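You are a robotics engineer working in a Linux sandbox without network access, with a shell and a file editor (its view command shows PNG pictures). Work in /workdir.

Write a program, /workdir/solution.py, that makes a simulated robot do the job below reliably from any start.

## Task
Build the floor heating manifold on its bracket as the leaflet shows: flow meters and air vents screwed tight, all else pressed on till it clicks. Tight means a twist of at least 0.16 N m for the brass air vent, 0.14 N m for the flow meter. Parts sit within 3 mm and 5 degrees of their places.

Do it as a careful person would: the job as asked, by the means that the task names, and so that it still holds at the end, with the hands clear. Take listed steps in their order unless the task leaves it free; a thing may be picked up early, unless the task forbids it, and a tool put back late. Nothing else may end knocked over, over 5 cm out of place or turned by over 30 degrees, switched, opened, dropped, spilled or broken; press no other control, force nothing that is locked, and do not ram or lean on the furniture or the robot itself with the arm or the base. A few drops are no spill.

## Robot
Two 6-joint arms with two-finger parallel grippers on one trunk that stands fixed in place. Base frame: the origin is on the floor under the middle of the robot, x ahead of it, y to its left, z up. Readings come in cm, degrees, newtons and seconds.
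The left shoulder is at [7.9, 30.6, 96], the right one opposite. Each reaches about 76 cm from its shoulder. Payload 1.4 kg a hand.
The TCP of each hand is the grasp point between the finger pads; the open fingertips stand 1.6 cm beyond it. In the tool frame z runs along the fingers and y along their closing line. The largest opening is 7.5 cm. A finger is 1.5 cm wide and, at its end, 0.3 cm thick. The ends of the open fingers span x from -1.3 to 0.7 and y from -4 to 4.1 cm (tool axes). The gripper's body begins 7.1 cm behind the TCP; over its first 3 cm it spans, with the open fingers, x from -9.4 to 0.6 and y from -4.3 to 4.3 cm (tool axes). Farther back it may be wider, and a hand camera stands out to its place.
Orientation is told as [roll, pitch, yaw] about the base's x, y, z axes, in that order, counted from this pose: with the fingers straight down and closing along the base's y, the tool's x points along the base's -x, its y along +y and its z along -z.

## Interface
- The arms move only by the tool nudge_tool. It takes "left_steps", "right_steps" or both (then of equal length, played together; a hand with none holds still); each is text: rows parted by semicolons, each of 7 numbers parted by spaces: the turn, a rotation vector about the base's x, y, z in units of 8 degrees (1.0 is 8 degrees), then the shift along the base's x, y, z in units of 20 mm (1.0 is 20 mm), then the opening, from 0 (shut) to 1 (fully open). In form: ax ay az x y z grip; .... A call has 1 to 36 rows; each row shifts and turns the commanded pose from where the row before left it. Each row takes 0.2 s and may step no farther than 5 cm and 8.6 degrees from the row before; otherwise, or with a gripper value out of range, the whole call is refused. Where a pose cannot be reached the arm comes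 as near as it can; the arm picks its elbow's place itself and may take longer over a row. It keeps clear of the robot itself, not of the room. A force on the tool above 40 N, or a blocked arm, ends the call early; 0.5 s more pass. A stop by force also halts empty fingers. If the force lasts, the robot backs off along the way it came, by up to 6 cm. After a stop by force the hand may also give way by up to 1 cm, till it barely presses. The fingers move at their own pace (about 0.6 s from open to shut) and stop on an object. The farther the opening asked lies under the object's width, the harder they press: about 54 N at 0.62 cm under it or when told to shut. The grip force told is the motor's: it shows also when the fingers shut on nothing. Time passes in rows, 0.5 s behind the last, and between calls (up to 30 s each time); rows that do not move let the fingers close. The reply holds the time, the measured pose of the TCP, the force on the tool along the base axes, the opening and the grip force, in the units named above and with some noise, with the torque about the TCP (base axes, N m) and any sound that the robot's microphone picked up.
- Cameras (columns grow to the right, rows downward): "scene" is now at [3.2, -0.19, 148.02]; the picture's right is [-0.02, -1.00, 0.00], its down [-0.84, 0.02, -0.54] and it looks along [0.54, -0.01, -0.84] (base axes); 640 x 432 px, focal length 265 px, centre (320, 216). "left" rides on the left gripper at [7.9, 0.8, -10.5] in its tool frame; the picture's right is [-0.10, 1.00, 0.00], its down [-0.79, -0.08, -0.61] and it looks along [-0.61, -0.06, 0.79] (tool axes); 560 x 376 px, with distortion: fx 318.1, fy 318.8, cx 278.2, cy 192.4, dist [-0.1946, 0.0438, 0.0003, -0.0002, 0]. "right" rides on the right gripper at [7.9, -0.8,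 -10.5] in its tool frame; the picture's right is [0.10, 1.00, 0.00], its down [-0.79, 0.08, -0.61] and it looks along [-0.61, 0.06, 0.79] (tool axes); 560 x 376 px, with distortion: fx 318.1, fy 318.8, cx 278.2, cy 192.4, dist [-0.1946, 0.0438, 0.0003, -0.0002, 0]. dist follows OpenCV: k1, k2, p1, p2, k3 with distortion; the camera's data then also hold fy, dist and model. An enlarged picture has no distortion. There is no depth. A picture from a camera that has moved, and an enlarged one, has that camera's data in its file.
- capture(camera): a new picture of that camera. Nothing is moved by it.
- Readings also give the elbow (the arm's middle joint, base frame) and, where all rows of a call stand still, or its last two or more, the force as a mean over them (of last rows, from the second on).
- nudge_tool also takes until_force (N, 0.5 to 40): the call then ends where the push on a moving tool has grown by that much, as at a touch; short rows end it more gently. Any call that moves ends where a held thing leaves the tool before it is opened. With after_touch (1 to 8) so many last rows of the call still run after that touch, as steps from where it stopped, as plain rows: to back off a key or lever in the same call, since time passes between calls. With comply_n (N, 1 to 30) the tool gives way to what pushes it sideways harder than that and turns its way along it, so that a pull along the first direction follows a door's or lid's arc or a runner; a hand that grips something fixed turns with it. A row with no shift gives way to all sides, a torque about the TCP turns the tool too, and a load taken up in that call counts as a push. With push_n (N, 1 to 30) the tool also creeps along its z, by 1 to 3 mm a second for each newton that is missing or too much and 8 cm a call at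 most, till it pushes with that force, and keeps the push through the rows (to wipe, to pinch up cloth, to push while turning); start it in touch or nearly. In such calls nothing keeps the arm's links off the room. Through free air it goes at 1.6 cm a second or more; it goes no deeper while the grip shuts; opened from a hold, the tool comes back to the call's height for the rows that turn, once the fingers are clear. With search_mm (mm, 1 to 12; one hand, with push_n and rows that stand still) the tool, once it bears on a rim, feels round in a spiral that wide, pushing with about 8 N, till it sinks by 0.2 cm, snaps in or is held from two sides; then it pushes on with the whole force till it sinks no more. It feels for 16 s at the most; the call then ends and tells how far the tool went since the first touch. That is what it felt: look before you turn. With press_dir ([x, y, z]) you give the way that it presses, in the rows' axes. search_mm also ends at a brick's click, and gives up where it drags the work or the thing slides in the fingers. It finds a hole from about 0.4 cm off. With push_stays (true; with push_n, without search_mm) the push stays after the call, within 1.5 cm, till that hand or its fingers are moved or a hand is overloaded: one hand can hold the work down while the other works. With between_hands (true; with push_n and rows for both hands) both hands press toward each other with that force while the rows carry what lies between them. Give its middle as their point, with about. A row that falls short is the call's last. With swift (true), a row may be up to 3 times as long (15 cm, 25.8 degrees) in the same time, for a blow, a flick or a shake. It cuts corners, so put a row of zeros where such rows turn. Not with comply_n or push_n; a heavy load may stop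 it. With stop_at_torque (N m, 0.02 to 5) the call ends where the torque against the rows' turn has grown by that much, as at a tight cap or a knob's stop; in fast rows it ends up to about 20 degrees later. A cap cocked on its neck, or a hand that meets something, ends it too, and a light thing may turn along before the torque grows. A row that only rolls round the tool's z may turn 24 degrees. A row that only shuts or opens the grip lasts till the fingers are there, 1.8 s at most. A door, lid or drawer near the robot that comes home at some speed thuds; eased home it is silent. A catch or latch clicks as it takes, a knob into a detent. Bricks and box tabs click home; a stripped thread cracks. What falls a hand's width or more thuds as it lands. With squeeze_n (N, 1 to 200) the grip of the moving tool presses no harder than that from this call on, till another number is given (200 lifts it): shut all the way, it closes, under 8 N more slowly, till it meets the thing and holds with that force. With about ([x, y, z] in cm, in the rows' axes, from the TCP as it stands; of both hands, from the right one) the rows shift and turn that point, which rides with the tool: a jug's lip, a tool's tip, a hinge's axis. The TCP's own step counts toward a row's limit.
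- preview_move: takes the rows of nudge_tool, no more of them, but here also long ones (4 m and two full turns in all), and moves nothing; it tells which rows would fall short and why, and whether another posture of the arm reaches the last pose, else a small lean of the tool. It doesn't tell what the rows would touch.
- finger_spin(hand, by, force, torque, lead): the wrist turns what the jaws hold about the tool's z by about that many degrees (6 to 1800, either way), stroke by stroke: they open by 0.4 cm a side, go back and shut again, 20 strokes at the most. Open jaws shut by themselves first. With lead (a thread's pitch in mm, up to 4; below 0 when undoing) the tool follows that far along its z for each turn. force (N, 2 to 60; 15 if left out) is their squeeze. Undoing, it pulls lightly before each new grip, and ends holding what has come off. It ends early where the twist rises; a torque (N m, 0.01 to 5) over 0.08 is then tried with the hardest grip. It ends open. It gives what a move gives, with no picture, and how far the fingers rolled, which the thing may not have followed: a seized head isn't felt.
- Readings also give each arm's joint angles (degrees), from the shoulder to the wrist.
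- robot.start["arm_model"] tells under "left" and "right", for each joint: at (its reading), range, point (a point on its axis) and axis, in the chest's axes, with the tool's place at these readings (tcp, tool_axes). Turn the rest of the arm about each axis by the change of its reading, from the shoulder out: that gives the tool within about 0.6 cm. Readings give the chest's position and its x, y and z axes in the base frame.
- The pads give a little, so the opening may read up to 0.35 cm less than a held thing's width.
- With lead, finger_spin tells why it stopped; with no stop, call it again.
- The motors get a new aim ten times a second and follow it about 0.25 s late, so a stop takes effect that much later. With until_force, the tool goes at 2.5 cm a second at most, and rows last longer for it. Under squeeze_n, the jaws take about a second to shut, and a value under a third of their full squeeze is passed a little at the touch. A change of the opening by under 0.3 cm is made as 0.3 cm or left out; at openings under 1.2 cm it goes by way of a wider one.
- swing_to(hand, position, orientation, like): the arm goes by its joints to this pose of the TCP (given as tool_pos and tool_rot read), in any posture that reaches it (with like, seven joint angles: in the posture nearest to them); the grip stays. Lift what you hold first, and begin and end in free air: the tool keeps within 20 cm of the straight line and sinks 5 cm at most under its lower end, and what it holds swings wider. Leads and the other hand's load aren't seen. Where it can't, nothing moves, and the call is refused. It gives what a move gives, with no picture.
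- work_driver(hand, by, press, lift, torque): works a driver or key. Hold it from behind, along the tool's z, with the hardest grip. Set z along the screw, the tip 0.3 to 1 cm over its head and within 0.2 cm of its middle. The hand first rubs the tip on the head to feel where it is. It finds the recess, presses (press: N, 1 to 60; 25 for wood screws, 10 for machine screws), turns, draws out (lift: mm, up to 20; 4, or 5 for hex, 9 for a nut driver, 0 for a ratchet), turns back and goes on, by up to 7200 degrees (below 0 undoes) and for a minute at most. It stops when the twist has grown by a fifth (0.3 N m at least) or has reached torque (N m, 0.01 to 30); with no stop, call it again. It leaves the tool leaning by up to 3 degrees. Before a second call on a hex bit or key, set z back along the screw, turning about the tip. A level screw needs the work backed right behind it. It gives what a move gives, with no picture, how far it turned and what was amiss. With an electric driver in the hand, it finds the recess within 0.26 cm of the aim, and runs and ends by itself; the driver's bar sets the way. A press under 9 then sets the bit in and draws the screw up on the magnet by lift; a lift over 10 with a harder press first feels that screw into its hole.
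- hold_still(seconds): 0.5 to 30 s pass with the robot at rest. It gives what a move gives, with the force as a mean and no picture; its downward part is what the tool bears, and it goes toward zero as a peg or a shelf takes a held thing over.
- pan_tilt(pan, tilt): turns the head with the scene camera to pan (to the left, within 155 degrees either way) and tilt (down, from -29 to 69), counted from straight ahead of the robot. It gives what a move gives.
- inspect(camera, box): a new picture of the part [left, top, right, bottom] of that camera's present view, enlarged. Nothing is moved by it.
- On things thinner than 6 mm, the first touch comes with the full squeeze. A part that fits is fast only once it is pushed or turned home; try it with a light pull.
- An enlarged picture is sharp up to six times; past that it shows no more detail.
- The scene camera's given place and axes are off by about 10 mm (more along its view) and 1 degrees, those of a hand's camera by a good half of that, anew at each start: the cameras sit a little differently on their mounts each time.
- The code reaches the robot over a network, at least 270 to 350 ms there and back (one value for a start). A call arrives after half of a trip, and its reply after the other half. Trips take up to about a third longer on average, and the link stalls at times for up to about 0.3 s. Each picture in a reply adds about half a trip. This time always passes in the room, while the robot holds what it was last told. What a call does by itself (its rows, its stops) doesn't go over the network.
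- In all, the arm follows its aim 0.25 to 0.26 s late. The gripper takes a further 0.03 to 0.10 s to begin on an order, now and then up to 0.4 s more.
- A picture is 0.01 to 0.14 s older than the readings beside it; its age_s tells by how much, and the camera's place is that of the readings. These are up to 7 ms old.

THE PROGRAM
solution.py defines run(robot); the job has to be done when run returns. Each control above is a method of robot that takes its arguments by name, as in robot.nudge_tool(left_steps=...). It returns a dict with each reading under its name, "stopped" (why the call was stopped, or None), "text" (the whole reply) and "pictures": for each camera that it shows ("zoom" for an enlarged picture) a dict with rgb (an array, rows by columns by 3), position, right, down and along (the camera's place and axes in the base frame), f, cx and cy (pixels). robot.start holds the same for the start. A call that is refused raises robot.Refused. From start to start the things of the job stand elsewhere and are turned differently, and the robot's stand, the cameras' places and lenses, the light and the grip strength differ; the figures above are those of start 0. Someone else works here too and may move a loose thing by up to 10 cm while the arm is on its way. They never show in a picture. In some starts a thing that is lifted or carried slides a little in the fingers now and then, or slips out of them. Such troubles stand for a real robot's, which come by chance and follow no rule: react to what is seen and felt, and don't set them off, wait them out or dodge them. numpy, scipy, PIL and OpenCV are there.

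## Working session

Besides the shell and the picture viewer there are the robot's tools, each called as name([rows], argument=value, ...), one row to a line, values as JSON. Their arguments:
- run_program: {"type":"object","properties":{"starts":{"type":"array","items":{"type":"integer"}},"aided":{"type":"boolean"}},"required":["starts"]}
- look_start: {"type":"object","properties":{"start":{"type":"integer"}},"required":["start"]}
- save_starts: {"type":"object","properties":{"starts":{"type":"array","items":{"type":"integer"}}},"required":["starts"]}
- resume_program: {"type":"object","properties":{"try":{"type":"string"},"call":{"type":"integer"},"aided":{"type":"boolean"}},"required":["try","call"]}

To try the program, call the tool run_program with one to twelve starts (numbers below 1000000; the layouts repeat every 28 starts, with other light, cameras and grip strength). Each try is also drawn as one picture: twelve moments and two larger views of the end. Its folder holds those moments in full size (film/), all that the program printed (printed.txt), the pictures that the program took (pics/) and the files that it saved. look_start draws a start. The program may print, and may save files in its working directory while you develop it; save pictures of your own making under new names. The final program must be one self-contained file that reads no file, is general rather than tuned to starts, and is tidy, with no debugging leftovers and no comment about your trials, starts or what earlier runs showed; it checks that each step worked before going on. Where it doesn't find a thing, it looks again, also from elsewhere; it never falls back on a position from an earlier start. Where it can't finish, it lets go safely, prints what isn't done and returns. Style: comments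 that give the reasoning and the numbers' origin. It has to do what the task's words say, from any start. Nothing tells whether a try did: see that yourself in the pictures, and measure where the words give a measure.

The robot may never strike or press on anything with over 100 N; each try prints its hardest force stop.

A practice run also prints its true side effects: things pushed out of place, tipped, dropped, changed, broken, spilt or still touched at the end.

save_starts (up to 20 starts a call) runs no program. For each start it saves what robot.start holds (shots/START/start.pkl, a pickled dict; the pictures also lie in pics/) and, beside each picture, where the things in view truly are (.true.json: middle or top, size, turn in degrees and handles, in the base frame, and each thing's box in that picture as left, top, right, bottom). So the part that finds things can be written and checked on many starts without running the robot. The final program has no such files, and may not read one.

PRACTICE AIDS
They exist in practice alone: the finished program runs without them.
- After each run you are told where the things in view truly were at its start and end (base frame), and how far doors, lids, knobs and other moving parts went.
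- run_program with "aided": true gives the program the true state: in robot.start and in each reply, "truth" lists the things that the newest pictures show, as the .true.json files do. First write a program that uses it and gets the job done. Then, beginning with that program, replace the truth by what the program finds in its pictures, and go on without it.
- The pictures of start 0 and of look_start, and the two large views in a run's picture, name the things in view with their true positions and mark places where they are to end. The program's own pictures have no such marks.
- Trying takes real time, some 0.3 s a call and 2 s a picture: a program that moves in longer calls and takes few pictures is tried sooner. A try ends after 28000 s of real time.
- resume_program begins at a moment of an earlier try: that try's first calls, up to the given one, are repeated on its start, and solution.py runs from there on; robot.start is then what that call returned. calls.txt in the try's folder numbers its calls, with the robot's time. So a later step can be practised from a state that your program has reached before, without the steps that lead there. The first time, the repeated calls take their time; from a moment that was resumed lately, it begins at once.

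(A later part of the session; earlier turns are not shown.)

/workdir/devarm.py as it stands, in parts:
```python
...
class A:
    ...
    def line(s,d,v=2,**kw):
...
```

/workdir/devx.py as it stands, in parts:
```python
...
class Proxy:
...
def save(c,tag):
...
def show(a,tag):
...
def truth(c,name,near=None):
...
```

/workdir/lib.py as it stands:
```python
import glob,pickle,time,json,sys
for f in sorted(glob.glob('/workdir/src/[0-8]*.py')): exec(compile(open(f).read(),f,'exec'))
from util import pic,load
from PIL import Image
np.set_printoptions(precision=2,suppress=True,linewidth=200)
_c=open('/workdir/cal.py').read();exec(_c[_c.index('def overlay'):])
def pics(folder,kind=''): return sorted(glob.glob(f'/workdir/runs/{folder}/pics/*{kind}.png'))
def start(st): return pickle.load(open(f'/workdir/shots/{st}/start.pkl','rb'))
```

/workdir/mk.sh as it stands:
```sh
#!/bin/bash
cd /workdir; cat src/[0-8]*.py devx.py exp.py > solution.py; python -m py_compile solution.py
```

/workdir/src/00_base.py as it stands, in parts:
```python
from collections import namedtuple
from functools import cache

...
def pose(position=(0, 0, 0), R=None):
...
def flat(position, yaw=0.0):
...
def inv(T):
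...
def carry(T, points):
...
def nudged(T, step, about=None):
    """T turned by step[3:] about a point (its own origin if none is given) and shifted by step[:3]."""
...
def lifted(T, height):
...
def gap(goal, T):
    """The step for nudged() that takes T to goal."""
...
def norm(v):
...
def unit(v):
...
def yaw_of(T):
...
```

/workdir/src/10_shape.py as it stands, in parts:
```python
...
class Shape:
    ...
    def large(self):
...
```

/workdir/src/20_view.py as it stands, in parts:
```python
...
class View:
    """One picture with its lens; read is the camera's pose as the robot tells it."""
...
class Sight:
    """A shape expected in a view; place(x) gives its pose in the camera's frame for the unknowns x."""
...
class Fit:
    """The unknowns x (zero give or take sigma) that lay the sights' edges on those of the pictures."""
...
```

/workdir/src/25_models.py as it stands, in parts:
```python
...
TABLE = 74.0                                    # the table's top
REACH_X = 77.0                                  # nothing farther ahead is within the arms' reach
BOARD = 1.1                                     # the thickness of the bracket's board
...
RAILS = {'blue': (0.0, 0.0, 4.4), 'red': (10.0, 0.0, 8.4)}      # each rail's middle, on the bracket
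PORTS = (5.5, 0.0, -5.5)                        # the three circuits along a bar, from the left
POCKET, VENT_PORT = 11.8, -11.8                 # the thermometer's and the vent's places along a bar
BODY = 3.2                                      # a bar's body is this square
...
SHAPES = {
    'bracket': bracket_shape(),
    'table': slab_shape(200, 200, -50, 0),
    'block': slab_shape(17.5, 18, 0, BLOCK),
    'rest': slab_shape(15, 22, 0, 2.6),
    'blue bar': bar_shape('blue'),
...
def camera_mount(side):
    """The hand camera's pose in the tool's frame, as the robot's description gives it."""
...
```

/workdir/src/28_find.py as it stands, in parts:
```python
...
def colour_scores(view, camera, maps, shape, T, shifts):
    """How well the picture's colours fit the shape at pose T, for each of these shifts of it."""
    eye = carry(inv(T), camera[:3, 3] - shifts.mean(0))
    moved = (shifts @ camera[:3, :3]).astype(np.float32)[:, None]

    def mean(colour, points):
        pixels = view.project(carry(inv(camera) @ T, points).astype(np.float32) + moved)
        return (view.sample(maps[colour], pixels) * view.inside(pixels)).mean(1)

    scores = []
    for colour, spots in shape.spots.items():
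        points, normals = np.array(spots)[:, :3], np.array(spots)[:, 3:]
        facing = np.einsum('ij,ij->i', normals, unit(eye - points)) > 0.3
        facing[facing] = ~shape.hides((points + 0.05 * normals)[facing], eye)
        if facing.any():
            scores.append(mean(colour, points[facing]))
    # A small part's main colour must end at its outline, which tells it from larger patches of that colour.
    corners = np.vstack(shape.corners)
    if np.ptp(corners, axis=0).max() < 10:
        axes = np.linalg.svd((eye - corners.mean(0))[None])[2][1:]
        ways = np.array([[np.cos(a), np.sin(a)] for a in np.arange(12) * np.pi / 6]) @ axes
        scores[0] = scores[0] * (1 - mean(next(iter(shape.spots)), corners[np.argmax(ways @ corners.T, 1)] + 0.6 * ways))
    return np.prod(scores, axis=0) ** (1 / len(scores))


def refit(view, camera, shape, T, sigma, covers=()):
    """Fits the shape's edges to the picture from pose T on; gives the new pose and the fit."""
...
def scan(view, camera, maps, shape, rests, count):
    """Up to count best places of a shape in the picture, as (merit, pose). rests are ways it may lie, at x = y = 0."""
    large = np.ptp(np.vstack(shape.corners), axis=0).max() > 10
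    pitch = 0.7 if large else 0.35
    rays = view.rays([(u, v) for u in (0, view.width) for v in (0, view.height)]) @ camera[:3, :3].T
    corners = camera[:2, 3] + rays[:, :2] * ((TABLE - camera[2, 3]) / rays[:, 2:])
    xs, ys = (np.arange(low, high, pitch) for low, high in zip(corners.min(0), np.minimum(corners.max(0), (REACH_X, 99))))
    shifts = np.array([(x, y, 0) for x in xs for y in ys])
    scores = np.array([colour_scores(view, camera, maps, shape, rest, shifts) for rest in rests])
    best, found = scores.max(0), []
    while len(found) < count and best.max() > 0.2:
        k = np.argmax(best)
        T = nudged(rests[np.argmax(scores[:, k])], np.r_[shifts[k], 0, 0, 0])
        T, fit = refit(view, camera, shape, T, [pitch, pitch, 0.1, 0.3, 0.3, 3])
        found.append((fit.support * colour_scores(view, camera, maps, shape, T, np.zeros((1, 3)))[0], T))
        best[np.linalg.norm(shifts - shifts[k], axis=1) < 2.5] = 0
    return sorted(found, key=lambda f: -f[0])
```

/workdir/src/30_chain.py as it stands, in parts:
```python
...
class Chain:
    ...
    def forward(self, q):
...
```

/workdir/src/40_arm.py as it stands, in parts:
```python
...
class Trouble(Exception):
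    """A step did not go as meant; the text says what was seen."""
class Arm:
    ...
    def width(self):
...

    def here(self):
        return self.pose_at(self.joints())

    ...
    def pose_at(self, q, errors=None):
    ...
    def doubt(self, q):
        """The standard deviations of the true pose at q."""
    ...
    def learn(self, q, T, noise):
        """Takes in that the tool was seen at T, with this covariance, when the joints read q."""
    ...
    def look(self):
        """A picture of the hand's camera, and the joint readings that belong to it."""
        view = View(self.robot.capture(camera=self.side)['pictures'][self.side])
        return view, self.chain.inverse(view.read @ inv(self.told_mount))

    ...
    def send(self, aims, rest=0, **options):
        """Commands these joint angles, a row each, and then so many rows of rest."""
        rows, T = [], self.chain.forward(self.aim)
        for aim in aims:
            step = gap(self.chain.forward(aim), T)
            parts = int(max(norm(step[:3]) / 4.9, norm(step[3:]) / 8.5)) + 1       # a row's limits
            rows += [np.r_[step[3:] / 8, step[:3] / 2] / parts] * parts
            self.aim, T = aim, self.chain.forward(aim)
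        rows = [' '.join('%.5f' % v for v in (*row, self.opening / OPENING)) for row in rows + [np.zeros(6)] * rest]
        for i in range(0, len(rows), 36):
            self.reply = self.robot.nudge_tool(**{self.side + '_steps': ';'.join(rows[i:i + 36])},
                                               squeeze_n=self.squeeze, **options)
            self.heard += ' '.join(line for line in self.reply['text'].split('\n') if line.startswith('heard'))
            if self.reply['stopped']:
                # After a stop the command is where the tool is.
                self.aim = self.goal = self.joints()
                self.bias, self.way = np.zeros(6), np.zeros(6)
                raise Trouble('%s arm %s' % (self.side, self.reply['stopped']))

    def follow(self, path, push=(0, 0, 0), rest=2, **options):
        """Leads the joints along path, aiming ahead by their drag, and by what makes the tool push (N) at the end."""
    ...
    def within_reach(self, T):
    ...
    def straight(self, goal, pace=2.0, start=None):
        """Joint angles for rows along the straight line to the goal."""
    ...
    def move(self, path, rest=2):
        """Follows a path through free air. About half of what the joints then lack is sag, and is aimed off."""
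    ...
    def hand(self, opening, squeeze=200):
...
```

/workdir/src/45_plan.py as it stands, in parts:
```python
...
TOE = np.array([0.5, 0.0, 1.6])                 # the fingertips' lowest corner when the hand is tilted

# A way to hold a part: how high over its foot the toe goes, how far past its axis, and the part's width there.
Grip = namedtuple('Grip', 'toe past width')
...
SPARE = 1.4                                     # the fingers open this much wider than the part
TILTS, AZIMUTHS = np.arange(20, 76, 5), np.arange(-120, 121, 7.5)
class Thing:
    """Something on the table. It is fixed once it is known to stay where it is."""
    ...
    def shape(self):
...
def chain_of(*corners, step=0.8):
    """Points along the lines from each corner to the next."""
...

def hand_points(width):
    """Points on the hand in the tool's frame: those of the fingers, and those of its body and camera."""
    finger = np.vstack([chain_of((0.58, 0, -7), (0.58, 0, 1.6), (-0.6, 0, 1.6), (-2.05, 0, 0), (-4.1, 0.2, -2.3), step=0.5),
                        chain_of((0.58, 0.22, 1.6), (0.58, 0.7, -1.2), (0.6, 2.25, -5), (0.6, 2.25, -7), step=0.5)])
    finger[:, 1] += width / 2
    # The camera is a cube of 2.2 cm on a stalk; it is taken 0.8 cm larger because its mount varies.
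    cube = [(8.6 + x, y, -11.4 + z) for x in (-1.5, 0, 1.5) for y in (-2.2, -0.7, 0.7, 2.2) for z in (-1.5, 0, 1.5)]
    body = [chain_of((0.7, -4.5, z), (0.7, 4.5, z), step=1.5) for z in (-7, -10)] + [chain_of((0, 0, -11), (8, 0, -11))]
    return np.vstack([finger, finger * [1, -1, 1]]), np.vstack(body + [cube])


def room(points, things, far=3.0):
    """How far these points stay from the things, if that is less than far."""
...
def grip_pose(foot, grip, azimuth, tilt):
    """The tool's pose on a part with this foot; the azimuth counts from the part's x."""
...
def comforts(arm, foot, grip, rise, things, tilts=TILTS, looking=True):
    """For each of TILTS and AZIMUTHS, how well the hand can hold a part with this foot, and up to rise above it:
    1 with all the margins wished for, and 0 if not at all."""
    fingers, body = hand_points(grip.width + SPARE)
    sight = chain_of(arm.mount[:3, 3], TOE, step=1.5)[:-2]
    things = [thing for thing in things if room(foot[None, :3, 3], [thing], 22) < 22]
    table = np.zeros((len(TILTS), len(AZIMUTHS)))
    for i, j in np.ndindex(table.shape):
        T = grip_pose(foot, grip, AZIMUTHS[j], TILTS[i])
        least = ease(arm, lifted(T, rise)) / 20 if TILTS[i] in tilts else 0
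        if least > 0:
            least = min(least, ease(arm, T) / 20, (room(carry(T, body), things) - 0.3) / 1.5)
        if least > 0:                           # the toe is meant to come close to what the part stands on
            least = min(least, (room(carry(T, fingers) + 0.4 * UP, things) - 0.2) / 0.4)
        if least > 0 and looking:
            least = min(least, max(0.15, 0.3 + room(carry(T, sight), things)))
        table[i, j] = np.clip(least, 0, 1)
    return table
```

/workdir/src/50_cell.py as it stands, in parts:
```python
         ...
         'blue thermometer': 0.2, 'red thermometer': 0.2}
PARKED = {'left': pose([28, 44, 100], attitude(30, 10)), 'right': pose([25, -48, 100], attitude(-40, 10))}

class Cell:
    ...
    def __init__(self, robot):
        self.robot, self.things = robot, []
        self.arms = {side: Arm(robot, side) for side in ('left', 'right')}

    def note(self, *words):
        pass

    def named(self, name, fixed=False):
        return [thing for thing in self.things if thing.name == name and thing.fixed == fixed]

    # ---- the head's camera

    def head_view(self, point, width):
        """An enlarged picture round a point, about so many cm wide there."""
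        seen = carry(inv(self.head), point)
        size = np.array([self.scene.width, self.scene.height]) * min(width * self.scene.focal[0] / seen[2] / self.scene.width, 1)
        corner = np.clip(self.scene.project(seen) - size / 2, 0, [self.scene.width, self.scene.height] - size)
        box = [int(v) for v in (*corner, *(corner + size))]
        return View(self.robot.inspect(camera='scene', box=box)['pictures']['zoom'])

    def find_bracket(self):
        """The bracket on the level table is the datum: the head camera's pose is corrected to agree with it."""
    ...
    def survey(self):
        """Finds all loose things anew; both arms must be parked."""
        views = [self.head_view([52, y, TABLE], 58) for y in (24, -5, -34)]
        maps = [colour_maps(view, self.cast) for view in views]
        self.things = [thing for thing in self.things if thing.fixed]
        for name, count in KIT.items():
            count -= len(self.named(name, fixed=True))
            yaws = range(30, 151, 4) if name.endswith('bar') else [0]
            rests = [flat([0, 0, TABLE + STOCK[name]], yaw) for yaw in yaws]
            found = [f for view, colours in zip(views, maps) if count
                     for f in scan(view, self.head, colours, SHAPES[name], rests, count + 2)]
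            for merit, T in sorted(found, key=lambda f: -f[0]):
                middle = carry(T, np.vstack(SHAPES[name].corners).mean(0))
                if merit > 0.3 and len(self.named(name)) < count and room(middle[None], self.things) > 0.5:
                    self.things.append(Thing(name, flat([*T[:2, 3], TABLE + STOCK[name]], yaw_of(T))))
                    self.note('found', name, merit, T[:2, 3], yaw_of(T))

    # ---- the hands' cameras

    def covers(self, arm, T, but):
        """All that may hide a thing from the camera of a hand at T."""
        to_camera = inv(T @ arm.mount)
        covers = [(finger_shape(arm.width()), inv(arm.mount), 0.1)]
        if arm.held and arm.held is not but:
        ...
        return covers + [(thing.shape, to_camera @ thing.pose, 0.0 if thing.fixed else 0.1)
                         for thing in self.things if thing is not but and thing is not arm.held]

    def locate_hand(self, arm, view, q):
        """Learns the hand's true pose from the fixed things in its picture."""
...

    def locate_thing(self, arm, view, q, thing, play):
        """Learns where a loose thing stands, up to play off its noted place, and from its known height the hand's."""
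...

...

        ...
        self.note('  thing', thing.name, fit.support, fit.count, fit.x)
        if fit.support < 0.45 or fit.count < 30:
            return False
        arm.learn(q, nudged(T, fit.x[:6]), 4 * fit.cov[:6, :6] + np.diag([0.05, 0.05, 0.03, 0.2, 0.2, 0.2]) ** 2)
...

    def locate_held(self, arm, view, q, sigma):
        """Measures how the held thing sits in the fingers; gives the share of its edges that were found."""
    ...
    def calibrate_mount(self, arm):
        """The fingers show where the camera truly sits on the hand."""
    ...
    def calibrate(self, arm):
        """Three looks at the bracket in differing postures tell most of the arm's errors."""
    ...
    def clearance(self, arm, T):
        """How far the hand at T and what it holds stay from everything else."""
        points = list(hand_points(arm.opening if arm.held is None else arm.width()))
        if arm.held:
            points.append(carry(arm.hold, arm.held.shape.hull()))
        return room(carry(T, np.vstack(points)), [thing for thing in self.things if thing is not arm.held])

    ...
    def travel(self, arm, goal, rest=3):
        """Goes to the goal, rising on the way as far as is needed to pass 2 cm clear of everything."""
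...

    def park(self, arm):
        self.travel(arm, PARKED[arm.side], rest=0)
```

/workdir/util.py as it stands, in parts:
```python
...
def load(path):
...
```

```bash
cd /workdir && python - <<'E'
import re
def sub(path, a, b, n=1):
    s=open(path).read(); assert s.count(a)>=1, (path,a); open(path,'w').write(s.replace(a,b) if n==0 else s.replace(a,b,n))
c='src/50_cell.py'
sub(c,"""        self.robot, self.things = robot, []
""","""        self.robot, self.things, self.stands = robot, [], []
""")
sub(c,"""    # ---- the head's camera
""","""    def obstacles(self, *but):
        return [TABLE_TOP] + [thing for thing in self.stands + self.things if thing not in but]

    # ---- the head's camera
""")
sub(c,"PARKED = {","TABLE_TOP = Thing('table', flat([55, 0, TABLE]))\nPARKED = {")
sub(c,"""                middle = carry(T, np.vstack(SHAPES[name].corners).mean(0))
""","""                middle = carry(T, SHAPES[name].middle())
""")
sub(c,"""    # ---- the hands' cameras
""","""    def find_stands(self):
        \"\"\"The rest lies under the two bars, and the three meters stand in the block's back row, 6.3 cm off its middle.\"\"\"
        bars, meters = self.named('blue bar') + self.named('red bar'), self.named('flow meter')
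        if len(bars) == 2:
            middle = np.mean([bar.pose[:2, 3] for bar in bars], axis=0)
            self.stands.append(Thing('rest', flat([*middle, TABLE], yaw_of(bars[0].pose))))
        if len(meters) == 3:
            right, middle, left = sorted((meter.pose[:2, 3] for meter in meters), key=lambda place: place[1])
            yaw = np.degrees(np.arctan2(right[0] - left[0], left[1] - right[1]))
            self.stands.append(Thing('block', flat([*middle, TABLE], yaw) @ pose([-6.3, 0, 0])))

    # ---- the hands' cameras
""")
sub(c,"""                         for thing in self.things if thing is not but and thing is not arm.held]
""","""                         for thing in self.stands + self.things if thing not in (but, arm.held)]
""")
s=open(c).read()
a=s.index("    def locate_hand("); b=s.index("    def locate_thing(")
s=s[:a]+'''    def see_hand(self, arm, view, q, give=0.0):
        """The hand's true pose by the fixed things in its picture, and its covariance; None if they don't show.
        give is how far (cm) contact may have bent the arm."""
        T, sigma = arm.pose_at(q), np.hypot(1.5 * arm.doubt(q), give * np.array([1, 1, 1, 3, 3, 3]))
        sights = [Sight(view, thing.shape, lambda x, P=thing.pose: inv(nudged(T, x) @ arm.mount) @ P,
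                        lambda x, thing=thing: self.covers(arm, nudged(T, x), thing))
                  for thing in self.things if thing.fixed and thing is not arm.held]
        fit = Fit(sights, sigma)
        self.note('  hand', fit.support, fit.count, fit.x)
        return (nudged(T, fit.x), fit.cov) if fit.support > 0.45 and fit.count > 60 else None

    def locate_hand(self, arm, view, q):
        """Learns the pose of a hand in free air."""
        seen = self.see_hand(arm, view, q)
        if seen:
            arm.learn(q, seen[0], 4 * seen[1] + np.diag([0.02, 0.02, 0.02, 0.05, 0.05, 0.05]) ** 2)

'''+s[b:]
s=s.replace("""        return room(carry(T, np.vstack(points)), [thing for thing in self.things if thing is not arm.held])""","""        return room(carry(T, np.vstack(points)), self.obstacles(arm.held))""")
s=s.replace("""        if fit.support < 0.45 or fit.count < 30:
            return False""","""        if fit.support < 0.45 or fit.count < 20:
            return False""")
s=s.replace("""    def park(self, arm):
        self.travel(arm, PARKED[arm.side], rest=0)
""","""    def park(self, arm):
        if norm(gap(arm.pose_at(arm.goal), PARKED[arm.side])[:3]) > 5:
            self.travel(arm, PARKED[arm.side], rest=0)

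    def make_way_for(self, arm):
        for other in self.arms.values():
            if other is not arm:
                self.park(other)
""")
open(c,'w').write(s)

a='src/40_arm.py'
sub(a,"""    def here(self):""","""    def twist(self, point):
        \"\"\"The torque on the tool (N m) about the upright through this point.\"\"\"
        lever = (self.here()[:3, 3] - point) / 100
        return self.reply[self.side + '_torque'][2] + np.cross(lever, self.force())[2]

    def listen(self, reply):
        self.heard += ' '.join(line for line in reply['text'].split('\\n') if line.startswith('heard'))
        return reply

    def here(self):""")
sub(a,"""        view = View(self.robot.capture(camera=self.side)['pictures'][self.side])
""","""        view = View(self.listen(self.robot.capture(camera=self.side))['pictures'][self.side])
""")
sub(a,"""            self.reply = self.robot.nudge_tool(**{self.side + '_steps': ';'.join(rows[i:i + 36])},
                                               squeeze_n=self.squeeze, **options)
            self.heard += ' '.join(line for line in self.reply['text'].split('\\n') if line.startswith('heard'))
""","""            self.reply = self.listen(self.robot.nudge_tool(**{self.side + '_steps': ';'.join(rows[i:i + 36])},
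                                                           squeeze_n=self.squeeze, **options))
""")
p='src/45_plan.py'
s=open(p).read()
a=s.index("# A way to hold a part"); b=s.index("SPARE =")
s=s[:a]+'''# A way to hold a part: how high over its foot the toe goes, how far past its axis, the part's width there,
# and the squeeze in N (200 is the gripper's full force, which push fits need; the meter's tube is only carried).
Grip = namedtuple('Grip', 'toe past width squeeze', defaults=[200])
GRIPS = {
    'blue bar': [Grip(BODY + 0.55, 0.2, 2.7)],  # by the middle boss, above its hexagon: the body is out of reach
    'red bar': [Grip(BODY + 0.1, 0.1, 2.4)],
    'flow meter': [Grip(1.15, 0.3, 2.54, 26), Grip(3.0, 0.5, 1.6, 20), Grip(4.3, 0.5, 1.6, 20)],
    'air vent': [Grip(2.1, 0.5, 3.24, 21), Grip(3.2, 0.4, 3.24, 21)],
    'collar': [Grip(0.3, 0.3, 3.2)],
    'valve head': [Grip(1.8, 0.6, 4.0), Grip(3.0, 0.5, 4.0)],
    'blue thermometer': [Grip(2.25, 0.15, 4.0)],
    'red thermometer': [Grip(2.25, 0.15, 4.0)],
}
'''+s[b:]
open(p,'w').write(s)
E
cat > src/60_fitter.py <<'E'


# ---------------------------------------------------------------- taking a part and bringing it to its place

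# Heights of a part's foot over its seat: from clear up it is free of everything, at rim it stands if it misses
# its hole, and at loose it lies in the hole before it is pressed or screwed home. Then its weight in N.
Fitting = namedtuple('Fitting', 'clear rim loose weight', defaults=[0.0])
FITTINGS = {
    'blue bar': Fitting(2.2, 1.8, 0.3, 5.5),
    'red bar': Fitting(2.2, 1.8, 0.3, 5.5),
    'flow meter': Fitting(0.8, 0.73, 0.53),
    'air vent': Fitting(0.8, 0.73, 0.53),
    'collar': Fitting(5.4, 3.8, 0.3),
    'valve head': Fitting(1.6, 1.6, 0.3),
    'blue thermometer': Fitting(2.0, 2.0, 0.3),
    'red thermometer': Fitting(2.0, 2.0, 0.3),
}
THREADED = {'flow meter': GRIPS['flow meter'][:1], 'air vent': GRIPS['air vent']}   # with the grips to turn them by
THREAD = 1080                                   # degrees from loose to home
STANDOFF = pose([0, 0, -5.5])                   # from here, back along the fingers, the hand first looks at a part
WRIST_TORQUE = 4.0                              # N m; much more, and the wrist lags so far that it counts as blocked

Plan = namedtuple('Plan', 'merit arm thing grip tilt take_azimuth set_azimuth end_azimuth')
Stroke = namedtuple('Stroke', 'merit arm grip tilt first last')


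def sweep_from(comfort, start):
    """The azimuth up to which the hand can turn clockwise from AZIMUTHS[start], by 120 degrees at most."""
    end = start
    while end > max(0, start - 16) and comfort[end - 1] > 0.2:
        end -= 1
    return AZIMUTHS[end]


class Fitter(Cell):
    """The skills that the job is made of."""

    def plan(self, things, seat):
        """The most comfortable way to bring one of these like things to the seat; None if there is none."""
        name, plans = things[0].name, []
        for arm, grip in product(self.arms.values(), GRIPS[name]):
            sets = comforts(arm, seat, grip, FITTINGS[name].clear + 1.0, self.obstacles() + [Thing(name, seat)])
            for thing in things if sets.any() else ():
                takes = comforts(arm, thing.pose, grip, 2.5, self.obstacles(), TILTS[sets.any(1)])
                puts = sets
                if thing.shape.large():         # a bar must keep its heading in the hand
                    takes = puts = np.minimum(takes, sets)
                # Among equals, take the middle of what is possible; to start a thread, leave room to turn.
                takes, puts = (c + 0.2 * cv2.GaussianBlur(c, (0, 0), 1.5) * (c > 0) for c in (takes, puts))
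                for tilt, take, put, comfort in zip(TILTS, takes, puts, sets):
                    ends = np.array([sweep_from(comfort, k) for k in range(len(AZIMUTHS))])
                    put = put * (0.6 + 0.4 * np.minimum((AZIMUTHS - ends) / 75, 1) if name in THREADED else 1)
                    if take.any() and put.any():
                        plans.append(Plan(min(take.max(), put.max()) - 0.004 * abs(tilt - 40), arm, thing, grip, tilt,
                                          AZIMUTHS[take.argmax()], AZIMUTHS[put.argmax()], ends[put.argmax()]))
        return max(plans, key=lambda plan: plan.merit, default=None)

    def settle(self, arm, goal, point, within=0.15):
        """Goes straight to the goal; each move scatters by a millimetre, so it tries till this point is near enough."""
        for _ in range(4):
            arm.move(arm.straight(goal, 0.8))
            miss = carry(arm.here(), point) - carry(goal, point)
            if max(norm(miss[:2]), abs(miss[2])) < within:
                break

    def grasp(self, arm, thing, grip):
        arm.hand(0, grip.squeeze)
        self.note('  width', arm.width())
        if not -0.5 < arm.width() - grip.width < 0.25:
            raise Trouble('the fingers shut to %.1f cm on the %s' % (arm.width(), thing.name))

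    def take(self, plan):
        arm, thing, grip = plan.arm, plan.thing, plan.grip

        def at():
            return grip_pose(thing.pose, grip, plan.take_azimuth, plan.tilt)

        self.make_way_for(arm)
        arm.opening, arm.squeeze = grip.width + SPARE, 200
        self.travel(arm, at() @ STANDOFF)
        view, q = arm.look()
        if not (self.locate_thing(arm, view, q, thing, 0.4) or self.locate_thing(arm, view, q, thing, 1.2)):
            raise Trouble('the %s is not where it was' % thing.name)
        arm.move(arm.straight(lifted(at(), 1.0), 1.5), rest=3)
        if not self.locate_thing(arm, *arm.look(), thing, 0.2):
            raise Trouble('the %s is not where it was' % thing.name)
        self.settle(arm, at(), TOE)
        hold = inv(arm.here()) @ thing.pose
        self.grasp(arm, thing, grip)
        hold[1, 3] -= carry(hold, [0, 0, grip.toe])[1]          # the fingers have centred it
        arm.held, arm.hold = thing, hold
        self.locate_held(arm, *arm.look(), [0.2, 0.05, 0.2, 1, 2, 1])
        arm.load = FITTINGS[thing.name].weight
        arm.move(arm.straight(lifted(arm.here(), 2.5), 1.0), rest=0)

    def align(self, arm, seat, height):
        """Brings the held part over its seat, and looks till both the part and the hand are where they should be."""
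        for _ in range(4):
            self.settle(arm, lifted(seat, height) @ inv(arm.hold), arm.hold[:3, 3])
            view, q = arm.look()
            self.locate_held(arm, view, q, [0.15, 0.05, 0.15, 1, 3, 1])
            self.locate_hand(arm, view, q)
            off = gap(arm.here() @ arm.hold, lifted(seat, height))
            self.note('  off', off)
            if norm(off[:2]) < 0.15 and abs(off[2]) < 0.3 and norm(off[3:5]) < 1.2:
                break

    def lower(self, arm, seat, height):
        arm.follow(arm.straight(lifted(seat, height) @ inv(arm.hold), 0.4))

    def gauge(self, arm, seat):
        """How far the held part is off its seat, while it touches there."""
        view, q = arm.look()
        self.locate_held(arm, view, q, [0.1, 0.05, 0.1, 1, 2, 1])
        seen = self.see_hand(arm, view, q, give=0.2)
        off = gap((seen[0] if seen else arm.here()) @ arm.hold, seat)
        self.note('  gauge', off, 'by joints', gap(arm.here() @ arm.hold, seat)[:3], arm.force())
        return off

    def enter(self, arm, seat):
        """Lowers the held part into its hole. Where it stands on the rim, it is lifted and aimed anew."""
        fitting = FITTINGS[arm.held.name]
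        self.travel(arm, lifted(seat, fitting.clear + 1.2) @ inv(arm.hold))
        if fitting.clear > fitting.rim + 0.2:
            self.align(arm, seat, fitting.clear + 0.5)
        for _ in range(6):
            self.align(arm, seat, fitting.rim + 0.45)
            self.lower(arm, seat, max(fitting.rim - 0.6, fitting.loose - 0.25))
            if self.gauge(arm, seat)[2] < max(fitting.rim - 0.3, (fitting.rim + fitting.loose) / 2):
                self.lower(arm, seat, fitting.loose - 0.1)
                return
        raise Trouble('the %s does not go in' % arm.held.name)

    def push_for(self, arm, down):
        """A push with this downward part, leant along the fingers as far as the weak wrist needs."""
        lever = arm.chain.forward(arm.goal)[:3, 2] * 0.21       # from the wrist's pitch joint to the fingertips, m
        ahead = max(0.0, (down * norm(lever[:2]) - WRIST_TORQUE) / -lever[2])
        return np.r_[ahead * unit(lever[:2]), -down]

    def press(self, arm, seat):
        """Pushes the held part harder and harder till it clicks, but stays under the robot's force stop of 40 N."""
        arm.load, home = 0.0, arm.within_reach(seat @ inv(arm.hold))
        for force in range(0, 45, 5):
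            arm.follow([home], push=self.push_for(arm, force))
            self.note('  push', force, gap(arm.here() @ arm.hold, seat)[:3], arm.force(), arm.heard)
            if 'snap' in arm.heard or 'click' in arm.heard or norm(arm.force()) > 33:
                break
        arm.follow([home])
        if not ('snap' in arm.heard or 'click' in arm.heard):
            raise Trouble('the %s does not click' % arm.held.name)

    def release(self, arm, grip):
        arm.held, arm.load = None, 0.0
        arm.hand(grip.width + SPARE)
        arm.move(arm.straight(lifted(arm.pose_at(arm.goal), 0.8), 1.0), rest=0)
        arm.move(arm.straight(arm.pose_at(arm.goal) @ STANDOFF), rest=3)

    def inspect(self, arm, thing):
        """From the standoff, how far a thing at the bracket is off its noted pose."""
        view, q = arm.look()
        self.locate_hand(arm, view, q)
        T = arm.pose_at(q)
        seen, fit = refit(view, T @ arm.mount, thing.shape, thing.pose, [0.1, 0.1, 0.3, 0.5, 0.5, 0], self.covers(arm, T, thing))
        self.note('  inspect', thing.name, fit.support, fit.count, fit.x)
        if fit.support < 0.4:
            raise Trouble('the %s is not in its place' % thing.name)
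        return gap(seen, thing.pose)

    # ---- threads: the wrist cannot roll about an upright axis this far out, so the whole hand swings round the part

    def arc(self, arm, foot, grip, tilt, first, last):
        return [arm.within_reach(grip_pose(foot, grip, azimuth, tilt))
                for azimuth in np.linspace(first, last, int(abs(last - first) / 8) + 2)[1:]]

    def best_stroke(self, thing, foot, handy):
        """The grip that allows the widest swing; the arm that is already there counts a little more."""
        strokes = []
        for arm, grip in product(self.arms.values(), THREADED[thing.name]):
            for tilt, comfort in zip(TILTS, comforts(arm, foot, grip, 0.8, self.obstacles(), looking=False)):
                for k in np.flatnonzero(comfort > 0.2):
                    last = sweep_from(comfort, k)
                    least = comfort[(AZIMUTHS >= last) & (AZIMUTHS <= AZIMUTHS[k])].min()
                    merit = (AZIMUTHS[k] - last) * (1 + least) * (1.2 if arm is handy else 1) - 0.3 * abs(tilt - 45)
                    strokes.append(Stroke(merit, arm, grip, tilt, AZIMUTHS[k], last))
        stroke = max(strokes, key=lambda stroke: stroke.merit, default=None)
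        if not stroke or stroke.first - stroke.last < 20:
            raise Trouble('no hand can turn the %s' % thing.name)
        return stroke

    def screw(self, thing, seat, handy):
        """Turns a started thread home. The squeeze is chosen so that the pads slip at about 0.35 N m: twice what
        is asked, and still gentle. Gives the arm that did it."""
        foot = lifted(seat, FITTINGS[thing.name].loose / 2)
        _, arm, grip, tilt, first, last = self.best_stroke(thing, foot, handy)
        self.note('  stroke', arm.side, grip, tilt, first, last)
        self.make_way_for(arm)
        arm.opening = grip.width + SPARE
        middle = (first + last) / 2
        self.travel(arm, grip_pose(foot, grip, middle, tilt) @ STANDOFF)
        self.locate_hand(arm, *arm.look())
        arm.move(arm.straight(grip_pose(lifted(foot, 0.8), grip, middle, tilt), 1.5))
        self.locate_hand(arm, *arm.look())
        arm.move(self.arc(arm, lifted(foot, 0.8), grip, tilt, middle, first))
        self.locate_hand(arm, *arm.look())
        twists = []
        while len(twists) * (first - last) < 1.5 * THREAD + 240:
            self.settle(arm, grip_pose(foot, grip, first, tilt), TOE, 0.25)
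            self.grasp(arm, thing, grip)
            arm.follow(self.arc(arm, foot, grip, tilt, first, last))
            twists.append(arm.twist(seat[:3, 3]))
            arm.hand(grip.width + SPARE)
            # The joints' friction is in the reading; the lower half of all strokes so far tells how much.
            if len(twists) > 1 and min(twists[-2:]) > np.percentile(twists, 25) + 0.18:
                break
            arm.move(self.arc(arm, foot, grip, tilt, last, first), rest=0)
        else:
            self.note('  twists', np.array(twists))
            self.release(arm, grip)
            raise Trouble('the %s does not get tight' % thing.name)
        self.note('  twists', np.array(twists))
        arm.move(self.arc(arm, foot, grip, tilt, last, middle), rest=0)
        self.release(arm, grip)
        return arm
E
cat > src/70_job.py <<'E'


# ---------------------------------------------------------------- the job

def steps(bracket):
    """The leaflet's steps in their order, as (part, its place in words, its seat)."""
    blue, red = (bracket @ pose(RAILS[colour]) for colour in ('blue', 'red'))
    ports = list(zip(('left', 'middle', 'right'), PORTS))
    bars = (('red', red), ('blue', blue))
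    return ([('blue bar', 'front rail', blue), ('red bar', 'rear rail', red)]
            + [('flow meter', word + ' socket', red @ pose([0, y, BODY + 0.07])) for word, y in ports]
            + [('air vent', word + ' bar', bar @ pose([0, VENT_PORT, BODY + 0.07])) for word, bar in bars]
            + [('collar', word + ' meter', red @ pose([0, y, BODY + 1.07])) for word, y in ports]
            + [('valve head', word + ' boss', blue @ pose([0, y, BODY + 0.1])) for word, y in ports]
            + [(word + ' thermometer', word + ' bar', bar @ pose([0, POCKET, BODY + 0.1])) for word, bar in bars])


class Job(Fitter):
    """Builds the manifold step by step; a step that goes wrong is tried again from a fresh look at the table."""

    def prepare(self):
        for arm in self.arms.values():
            self.calibrate_mount(arm)
            self.park(arm)
        self.find_bracket()
        self.survey()
        self.find_stands()
        self.steps = steps(self.bracket.pose)
        for side in ('right', 'left'):
            self.make_way_for(self.arms[side])
            self.calibrate(self.arms[side])

    def bring(self, plan, seat):
        """Takes a part and sets it loosely into this place; gives the seat as turned the way the part is held."""
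        self.note('plan', plan.merit, plan.arm.side, plan.thing.name, plan.thing.pose[:2, 3], *plan[3:])
        self.take(plan)
        seat = seat @ flat([0, 0, 0], plan.set_azimuth - plan.take_azimuth)
        plan.arm.heard = ''
        self.enter(plan.arm, seat)
        return seat

    def stopovers(self, name, seat):
        """Free holes in which such a part can stand while it changes hands."""
        kin = [other for other in FITTINGS if other == name or FITTINGS[other] == FITTINGS[name]]
        return [place for part, _, place in self.steps if part in kin and place is not seat
                and all(norm(thing.pose[:3, 3] - place[:3, 3]) > 1 for thing in self.things)]

    def relay(self, name, seat, least):
        """Where one arm cannot well reach both a part and its seat, the part is first put within the other's reach."""
        legs = []
        for place in self.stopovers(name, seat):
            first = self.plan(self.named(name), place)
            second = first and self.plan([Thing(name, lifted(place, FITTINGS[name].loose))], seat)
            if second and min(first.merit, second.merit) > least:
                legs.append((min(first.merit, second.merit), first, place))
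        if legs:
            _, first, place = max(legs, key=lambda leg: leg[0])
            self.bring(first, place)
            self.release(first.arm, first.grip)
            first.thing.pose = lifted(place, FITTINGS[name].loose)

    def mount(self, name, seat):
        if not self.named(name):
            raise Trouble('no %s is in sight' % name)
        plan = self.plan(self.named(name), seat)
        if not plan or plan.merit < 0.15:
            self.relay(name, seat, plan.merit + 0.1 if plan else -1)
            plan = self.plan(self.named(name), seat)
        if not plan:
            raise Trouble('no hand can bring the %s to its place' % name)
        arm, thing = plan.arm, plan.thing
        turned = self.bring(plan, seat)
        if name in THREADED:
            foot = lifted(seat, FITTINGS[name].loose - 0.15)
            start = arm.pose_at(arm.goal)
            arm.follow([arm.within_reach(nudged(start, [0, 0, 0, 0, 0, angle], foot[:3, 3]))
                        for angle in np.arange(0, plan.end_azimuth - plan.set_azimuth - 1, -7.5)])
            self.release(arm, plan.grip)
            thing.pose = lifted(seat, FITTINGS[name].loose)
            self.inspect(arm, thing)
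            arm = self.screw(thing, seat, arm)
        else:
            self.press(arm, turned)
            self.release(arm, plan.grip)
        thing.pose = seat
        off = self.inspect(arm, thing)
        if norm(off[:3]) > 0.3:
            raise Trouble('the %s sits %.1f cm off its place' % (name, norm(off[:3])))
        thing.fixed = True

    def recover(self):
        for arm in self.arms.values():
            if arm.opening < 1:
                self.release(arm, Grip(0, 0, max(arm.width(), 2)))
            self.park(arm)
        self.survey()

    def build(self):
        for name, where, seat in self.steps:
            self.do_step(name, where, seat)

    def do_step(self, name, where, seat):
        for _ in range(4):
            try:
                self.mount(name, seat)
                return True
            except Trouble as trouble:
                print('%s, %s: %s' % (name, where, trouble))
                self.recover()
        return False
E
sed -i 's/^from functools import cache/from functools import cache\nfrom itertools import product/' src/00_base.py
cat > exp.py <<'E'
def run(robot):
    rb=Proxy(robot);c=Job(rb);c.prepare();save(c,'prep')
    for i,(name,where,seat) in enumerate(c.steps):
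        print('=== STEP',i,name,where,seat[:3,3])
        ok=c.do_step(name,where,seat);truth(c,name,seat[:3,3]);print('=== DONE' if ok else '=== FAILED',i,'t %.0f'%rb.t)
        save(c,str(i))
        if not ok and i<2: break
    for a in c.arms.values(): c.park(a)
E
./mk.sh && echo ok
```

```text
ok
```

```bash
cd /workdir && cat t8.py; python - <<'E'
import pickle
s=pickle.load(open('/workdir/shots/3/start.pkl','rb'));print([k for k in s]);print(s['text'][-600:])
E
```

```text
from lib import *
class FA:
    def __init__(s,side): S=start(0);s.chain=Chain(S['arm_model'][side],np.array(S['chest position']));s.shift=np.zeros(6)
L=FA('left');R=FA('right')
for st in range(18):
    S=start(st);v=View(S['pictures']['scene']);tr=json.load(open(f'shots/{st}/pics/000_scene.true.json'))['things']
    r=scan(v,v.read,colour_maps(v,v.rgb.reshape(-1,3).mean(0)),SHAPES['bracket'],[flat([0,0,74],y) for y in range(-12,13,4)],1) if 0 else []
    bars={t['name'].split()[0]:flat(t['centre'][:2]+[76.6],t['yaw']+90)@pose([0,-.75,0]) for t in tr if t['name'].endswith(' bar')}
    if len(bars)<2: continue
    for B in (flat([54,-8,74],0),):
      for c in ('blue','red'):
        things=[Thing('bracket',B)]+[Thing(k+' bar',bars[k]) for k in bars if k==c or c=='blue']
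        seat=B@pose(RAILS[c]);grip=(BODY+(.45 if c=='blue' else .1),.1);res=[]
        for tilt in range(25,66,5):
            for az in range(-90,11,5):
                Tp=grip_pose(bars[c],grip,az,tilt);Ts=grip_pose(seat,grip,az,tilt)
                e=min(ease(L,nudged(T,[0,0,h,0,0,0])) for T,h in ((Tp,0),(Tp,8),(Ts,0),(Ts,5)))
                if e<0: continue
                f,b=hand_points(4.5)
                rm=min(room(carry(Tp,b),things),room(carry(Ts,b),things[:1]+[Thing('blue bar',B@pose(RAILS['blue']))]))
                res.append((round(min(e,rm*10),1),round(e),round(rm,1),tilt,az))
        res.sort(reverse=True);print(st,c,bars[c][:2,3],round(yaw_of(bars[c])),len(res),[tuple(map(float,x)) for x in res[:2]])
['stopped', 'text', 'time', 'left_tool_pos', 'left_tool_rot', 'left_force', 'left_torque', 'left_gripper_width', 'left_finger_force', 'left_joint angles', 'left_elbow', 'right_tool_pos', 'right_tool_rot', 'right_force', 'right_torque', 'right_gripper_width', 'right_finger_force', 'right_joint angles', 'right_elbow', 'chest position', 'chest axes', 'head pan, tilt', 'pictures', 'arm_model']
-0.4, 0.6, 0.4]
left_torque: [0.0, -0.03, -0.01]
left_gripper_width: 7.5
left_finger_force: 0.0
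left_joint angles: [0.0, 4.3, 0.0, 94.8, 80.6, 89.6, -0.4]
left_elbow: [9.99, 30.01, 122.3]
right_tool_pos: [19.3, -52.25, 100.39]
right_tool_rot: [-0.4, -0.2, -0.6]
right_force: [0.0, 0.3, -0.1]
right_torque: [0.01, 0.0, 0.03]
right_gripper_width: 7.5
right_finger_force: 0.1
right_joint angles: [-51.5, 2.5, 0.0, 96.7, 80.4, 90.1, -50.9]
right_elbow: [8.01, -32.49, 122.4]
chest position: [0.01, -0.01, 96.0]
chest axes: [[1.0, 0.0, 0.0], [0.0, 1.0, 0.0], [0.0, 0.0, 1.0]]
head pan, tilt: [-15.9, 59.1]
```

```bash
cd /workdir && python - <<'E'
p='src/28_find.py';s=open(p).read()
s=s.replace("""    large = np.ptp(np.vstack(shape.corners), axis=0).max() > 10
    pitch = 0.7 if large else 0.35
""","""    pitch = 0.7 if shape.large() else 0.35
""")
s=s.replace("""    xs, ys = (np.arange(low, high, pitch) for low, high in zip(corners.min(0), np.minimum(corners.max(0), (REACH_X, 99))))
    shifts = np.array([(x, y, 0) for x in xs for y in ys])
    scores = np.array([colour_scores(view, camera, maps, shape, rest, shifts) for rest in rests])
""","""    xs, ys = map(np.arange, np.maximum(corners.min(0), REACH[0]), np.minimum(corners.max(0), REACH[1]), (pitch, pitch))
    shifts = np.array([(x, y, 0) for y in ys for x in xs])
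    scores = np.hstack([[colour_scores(view, camera, maps, shape, rest, strip) for rest in rests]
                        for strip in np.array_split(shifts, len(shifts) // 8000 + 1)])
""")
s=s.replace("""    if np.ptp(corners, axis=0).max() < 10:
""","""    if not shape.large():
""")
open(p,'w').write(s)
p='src/25_models.py';s=open(p).read()
s=s.replace("REACH_X = 77.0                                  # nothing farther ahead is within the arms' reach","REACH = (25.0, -75.0), (77.0, 75.0)             # the corners of the area on it that the arms can work in")
open(p,'w').write(s)
E
grep -n REACH src/*.py | cut -c1-120; OMP_NUM_THREADS=1 timeout 570 python t10.py 0 1 2 3 4 5
```

```text
src/25_models.py:6:REACH = (25.0, -75.0), (77.0, 75.0)             # the corners of the area on it that the arms can wor
src/28_find.py:58:    xs, ys = map(np.arange, np.maximum(corners.min(0), REACH[0]), np.minimum(corners.max(0), REACH[1])
0 br 0.88 [53. -6.] -0: bbL49/45 rbL19/50 fmR60/55(67|R82/60) fmR65/55(82|R90/55) fmR67/40(60|R97/55) avR107/45(75|R97/60) avR105/45(90|R120/45) ccL-1/50 ccR92/45 ccR95/45 vhR69/50 vhR69/50 vhR69/50 rtR56/55 btR86/40 60s
1 br 0.44 [51. -7.] -1: bbL49/45 rbL20/50 fmR65/55(75|R82/50) fmR68/40(67|R97/55) fmR83/35(52|R105/55) avR110/45(75|R112/45) avR92/40(75|R120/45) ccR88/45 ccR96/45 ccR103/40 vhR69/50 vhR69/50 vhR69/50 rtR68/50 btR89/40 68s
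2 br 0.78 [52. -1.] -0: bbL50/45 rbL24/45 fmR55/60(67|L97/60) fmR62/55(75|R82/55) fmR63/50(75|R105/60) avR109/45(75|R105/60) avR91/40(105|R120/45) ccL93/45 ccR56/45 ccR93/45 vhR69/50 vhR69/50 vhR69/50 rt--- btR78/50 65s
3 br 0.82 [48. -7.] 0: bbL50/45 rbL24/45 fmR68/40(67|R90/50) fmR91/35(67|R112/50) fmR98/35(75|R112/55) avR111/45(75|R120/45) avR107/45(97|R120/45) ccR95/45 ccR103/40 ccR111/35 vhR69/50 vhR69/50 vhR69/50 rtR70/50 btR90/40 80s
4 br 0.80 [53. -1.] -1: bbL50/45 rbL24/45 fmR52/60(60|L97/60) fmR61/55(67|R82/55) fmR62/55(82|R105/60) avR109/45(75|R105/60) avR91/40(105|R120/45) ccL92/45 ccR30/45 ccR92/45 vhR69/50 vhR69/50 vhR69/50 rt--- btR77/50 56s
5 br 0.32 [53. -1.] 0: bbL50/45 rbL24/45 fmR52/60(60|L97/60) fmR64/55(75|R82/55) fmR64/55(82|R105/60) avR109/45(75|R105/60) avR106/45(82|R120/45) ccL92/45 ccR35/45 ccR92/45 vhR69/50 vhR69/50 vhR69/50 rt--- btR77/50 51s
```

```bash
cd /workdir && python - <<'E'
p='src/45_plan.py';s=open(p).read()
s=s.replace("def hand_points(width):","def hand_points(arm, width):")
s=s.replace("""    # The camera is a cube of 2.2 cm on a stalk; it is taken 0.8 cm larger because its mount varies.
    cube = [(8.6 + x, y, -11.4 + z) for x in (-1.5, 0, 1.5) for y in (-2.2, -0.7, 0.7, 2.2) for z in (-1.5, 0, 1.5)]
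    body = [chain_of((0.7, -4.5, z), (0.7, 4.5, z), step=1.5) for z in (-7, -10)] + [chain_of((0, 0, -11), (8, 0, -11))]
    return np.vstack([finger, finger * [1, -1, 1]]), np.vstack(body + [cube])
""","""    # The camera is a cube of 2.2 cm on a stalk; it is kept clear both where it is said to be and where it seems to be.
    cube = list(product((-1.2, 0, 1.2), (-1.2, 0, 1.2), (-2.3, -1.1, 0.1)))
    body = [chain_of((0.7, -4.5, z), (0.7, 4.5, z), step=1.5) for z in (-7, -10)] + [chain_of((0, 0, -11), (8, 0, -11))]
    body += [carry(mount, cube) for mount in (arm.mount, camera_mount(arm.side))]
    return np.vstack([finger, finger * [1, -1, 1]]), np.vstack(body)
""")
s=s.replace("hand_points(grip.width + SPARE)","hand_points(arm, grip.width + SPARE)")
open(p,'w').write(s)
p='src/50_cell.py';s=open(p).read()
s=s.replace("hand_points(arm.opening","hand_points(arm, arm.opening")
open(p,'w').write(s)
E
./mk.sh; (OMP_NUM_THREADS=1 python t10.py 0 6 7 8 9 10 11 12 13 14 15 16 17 > tmp/t10.out 2>&1 &)
```

```text
(no output)
```

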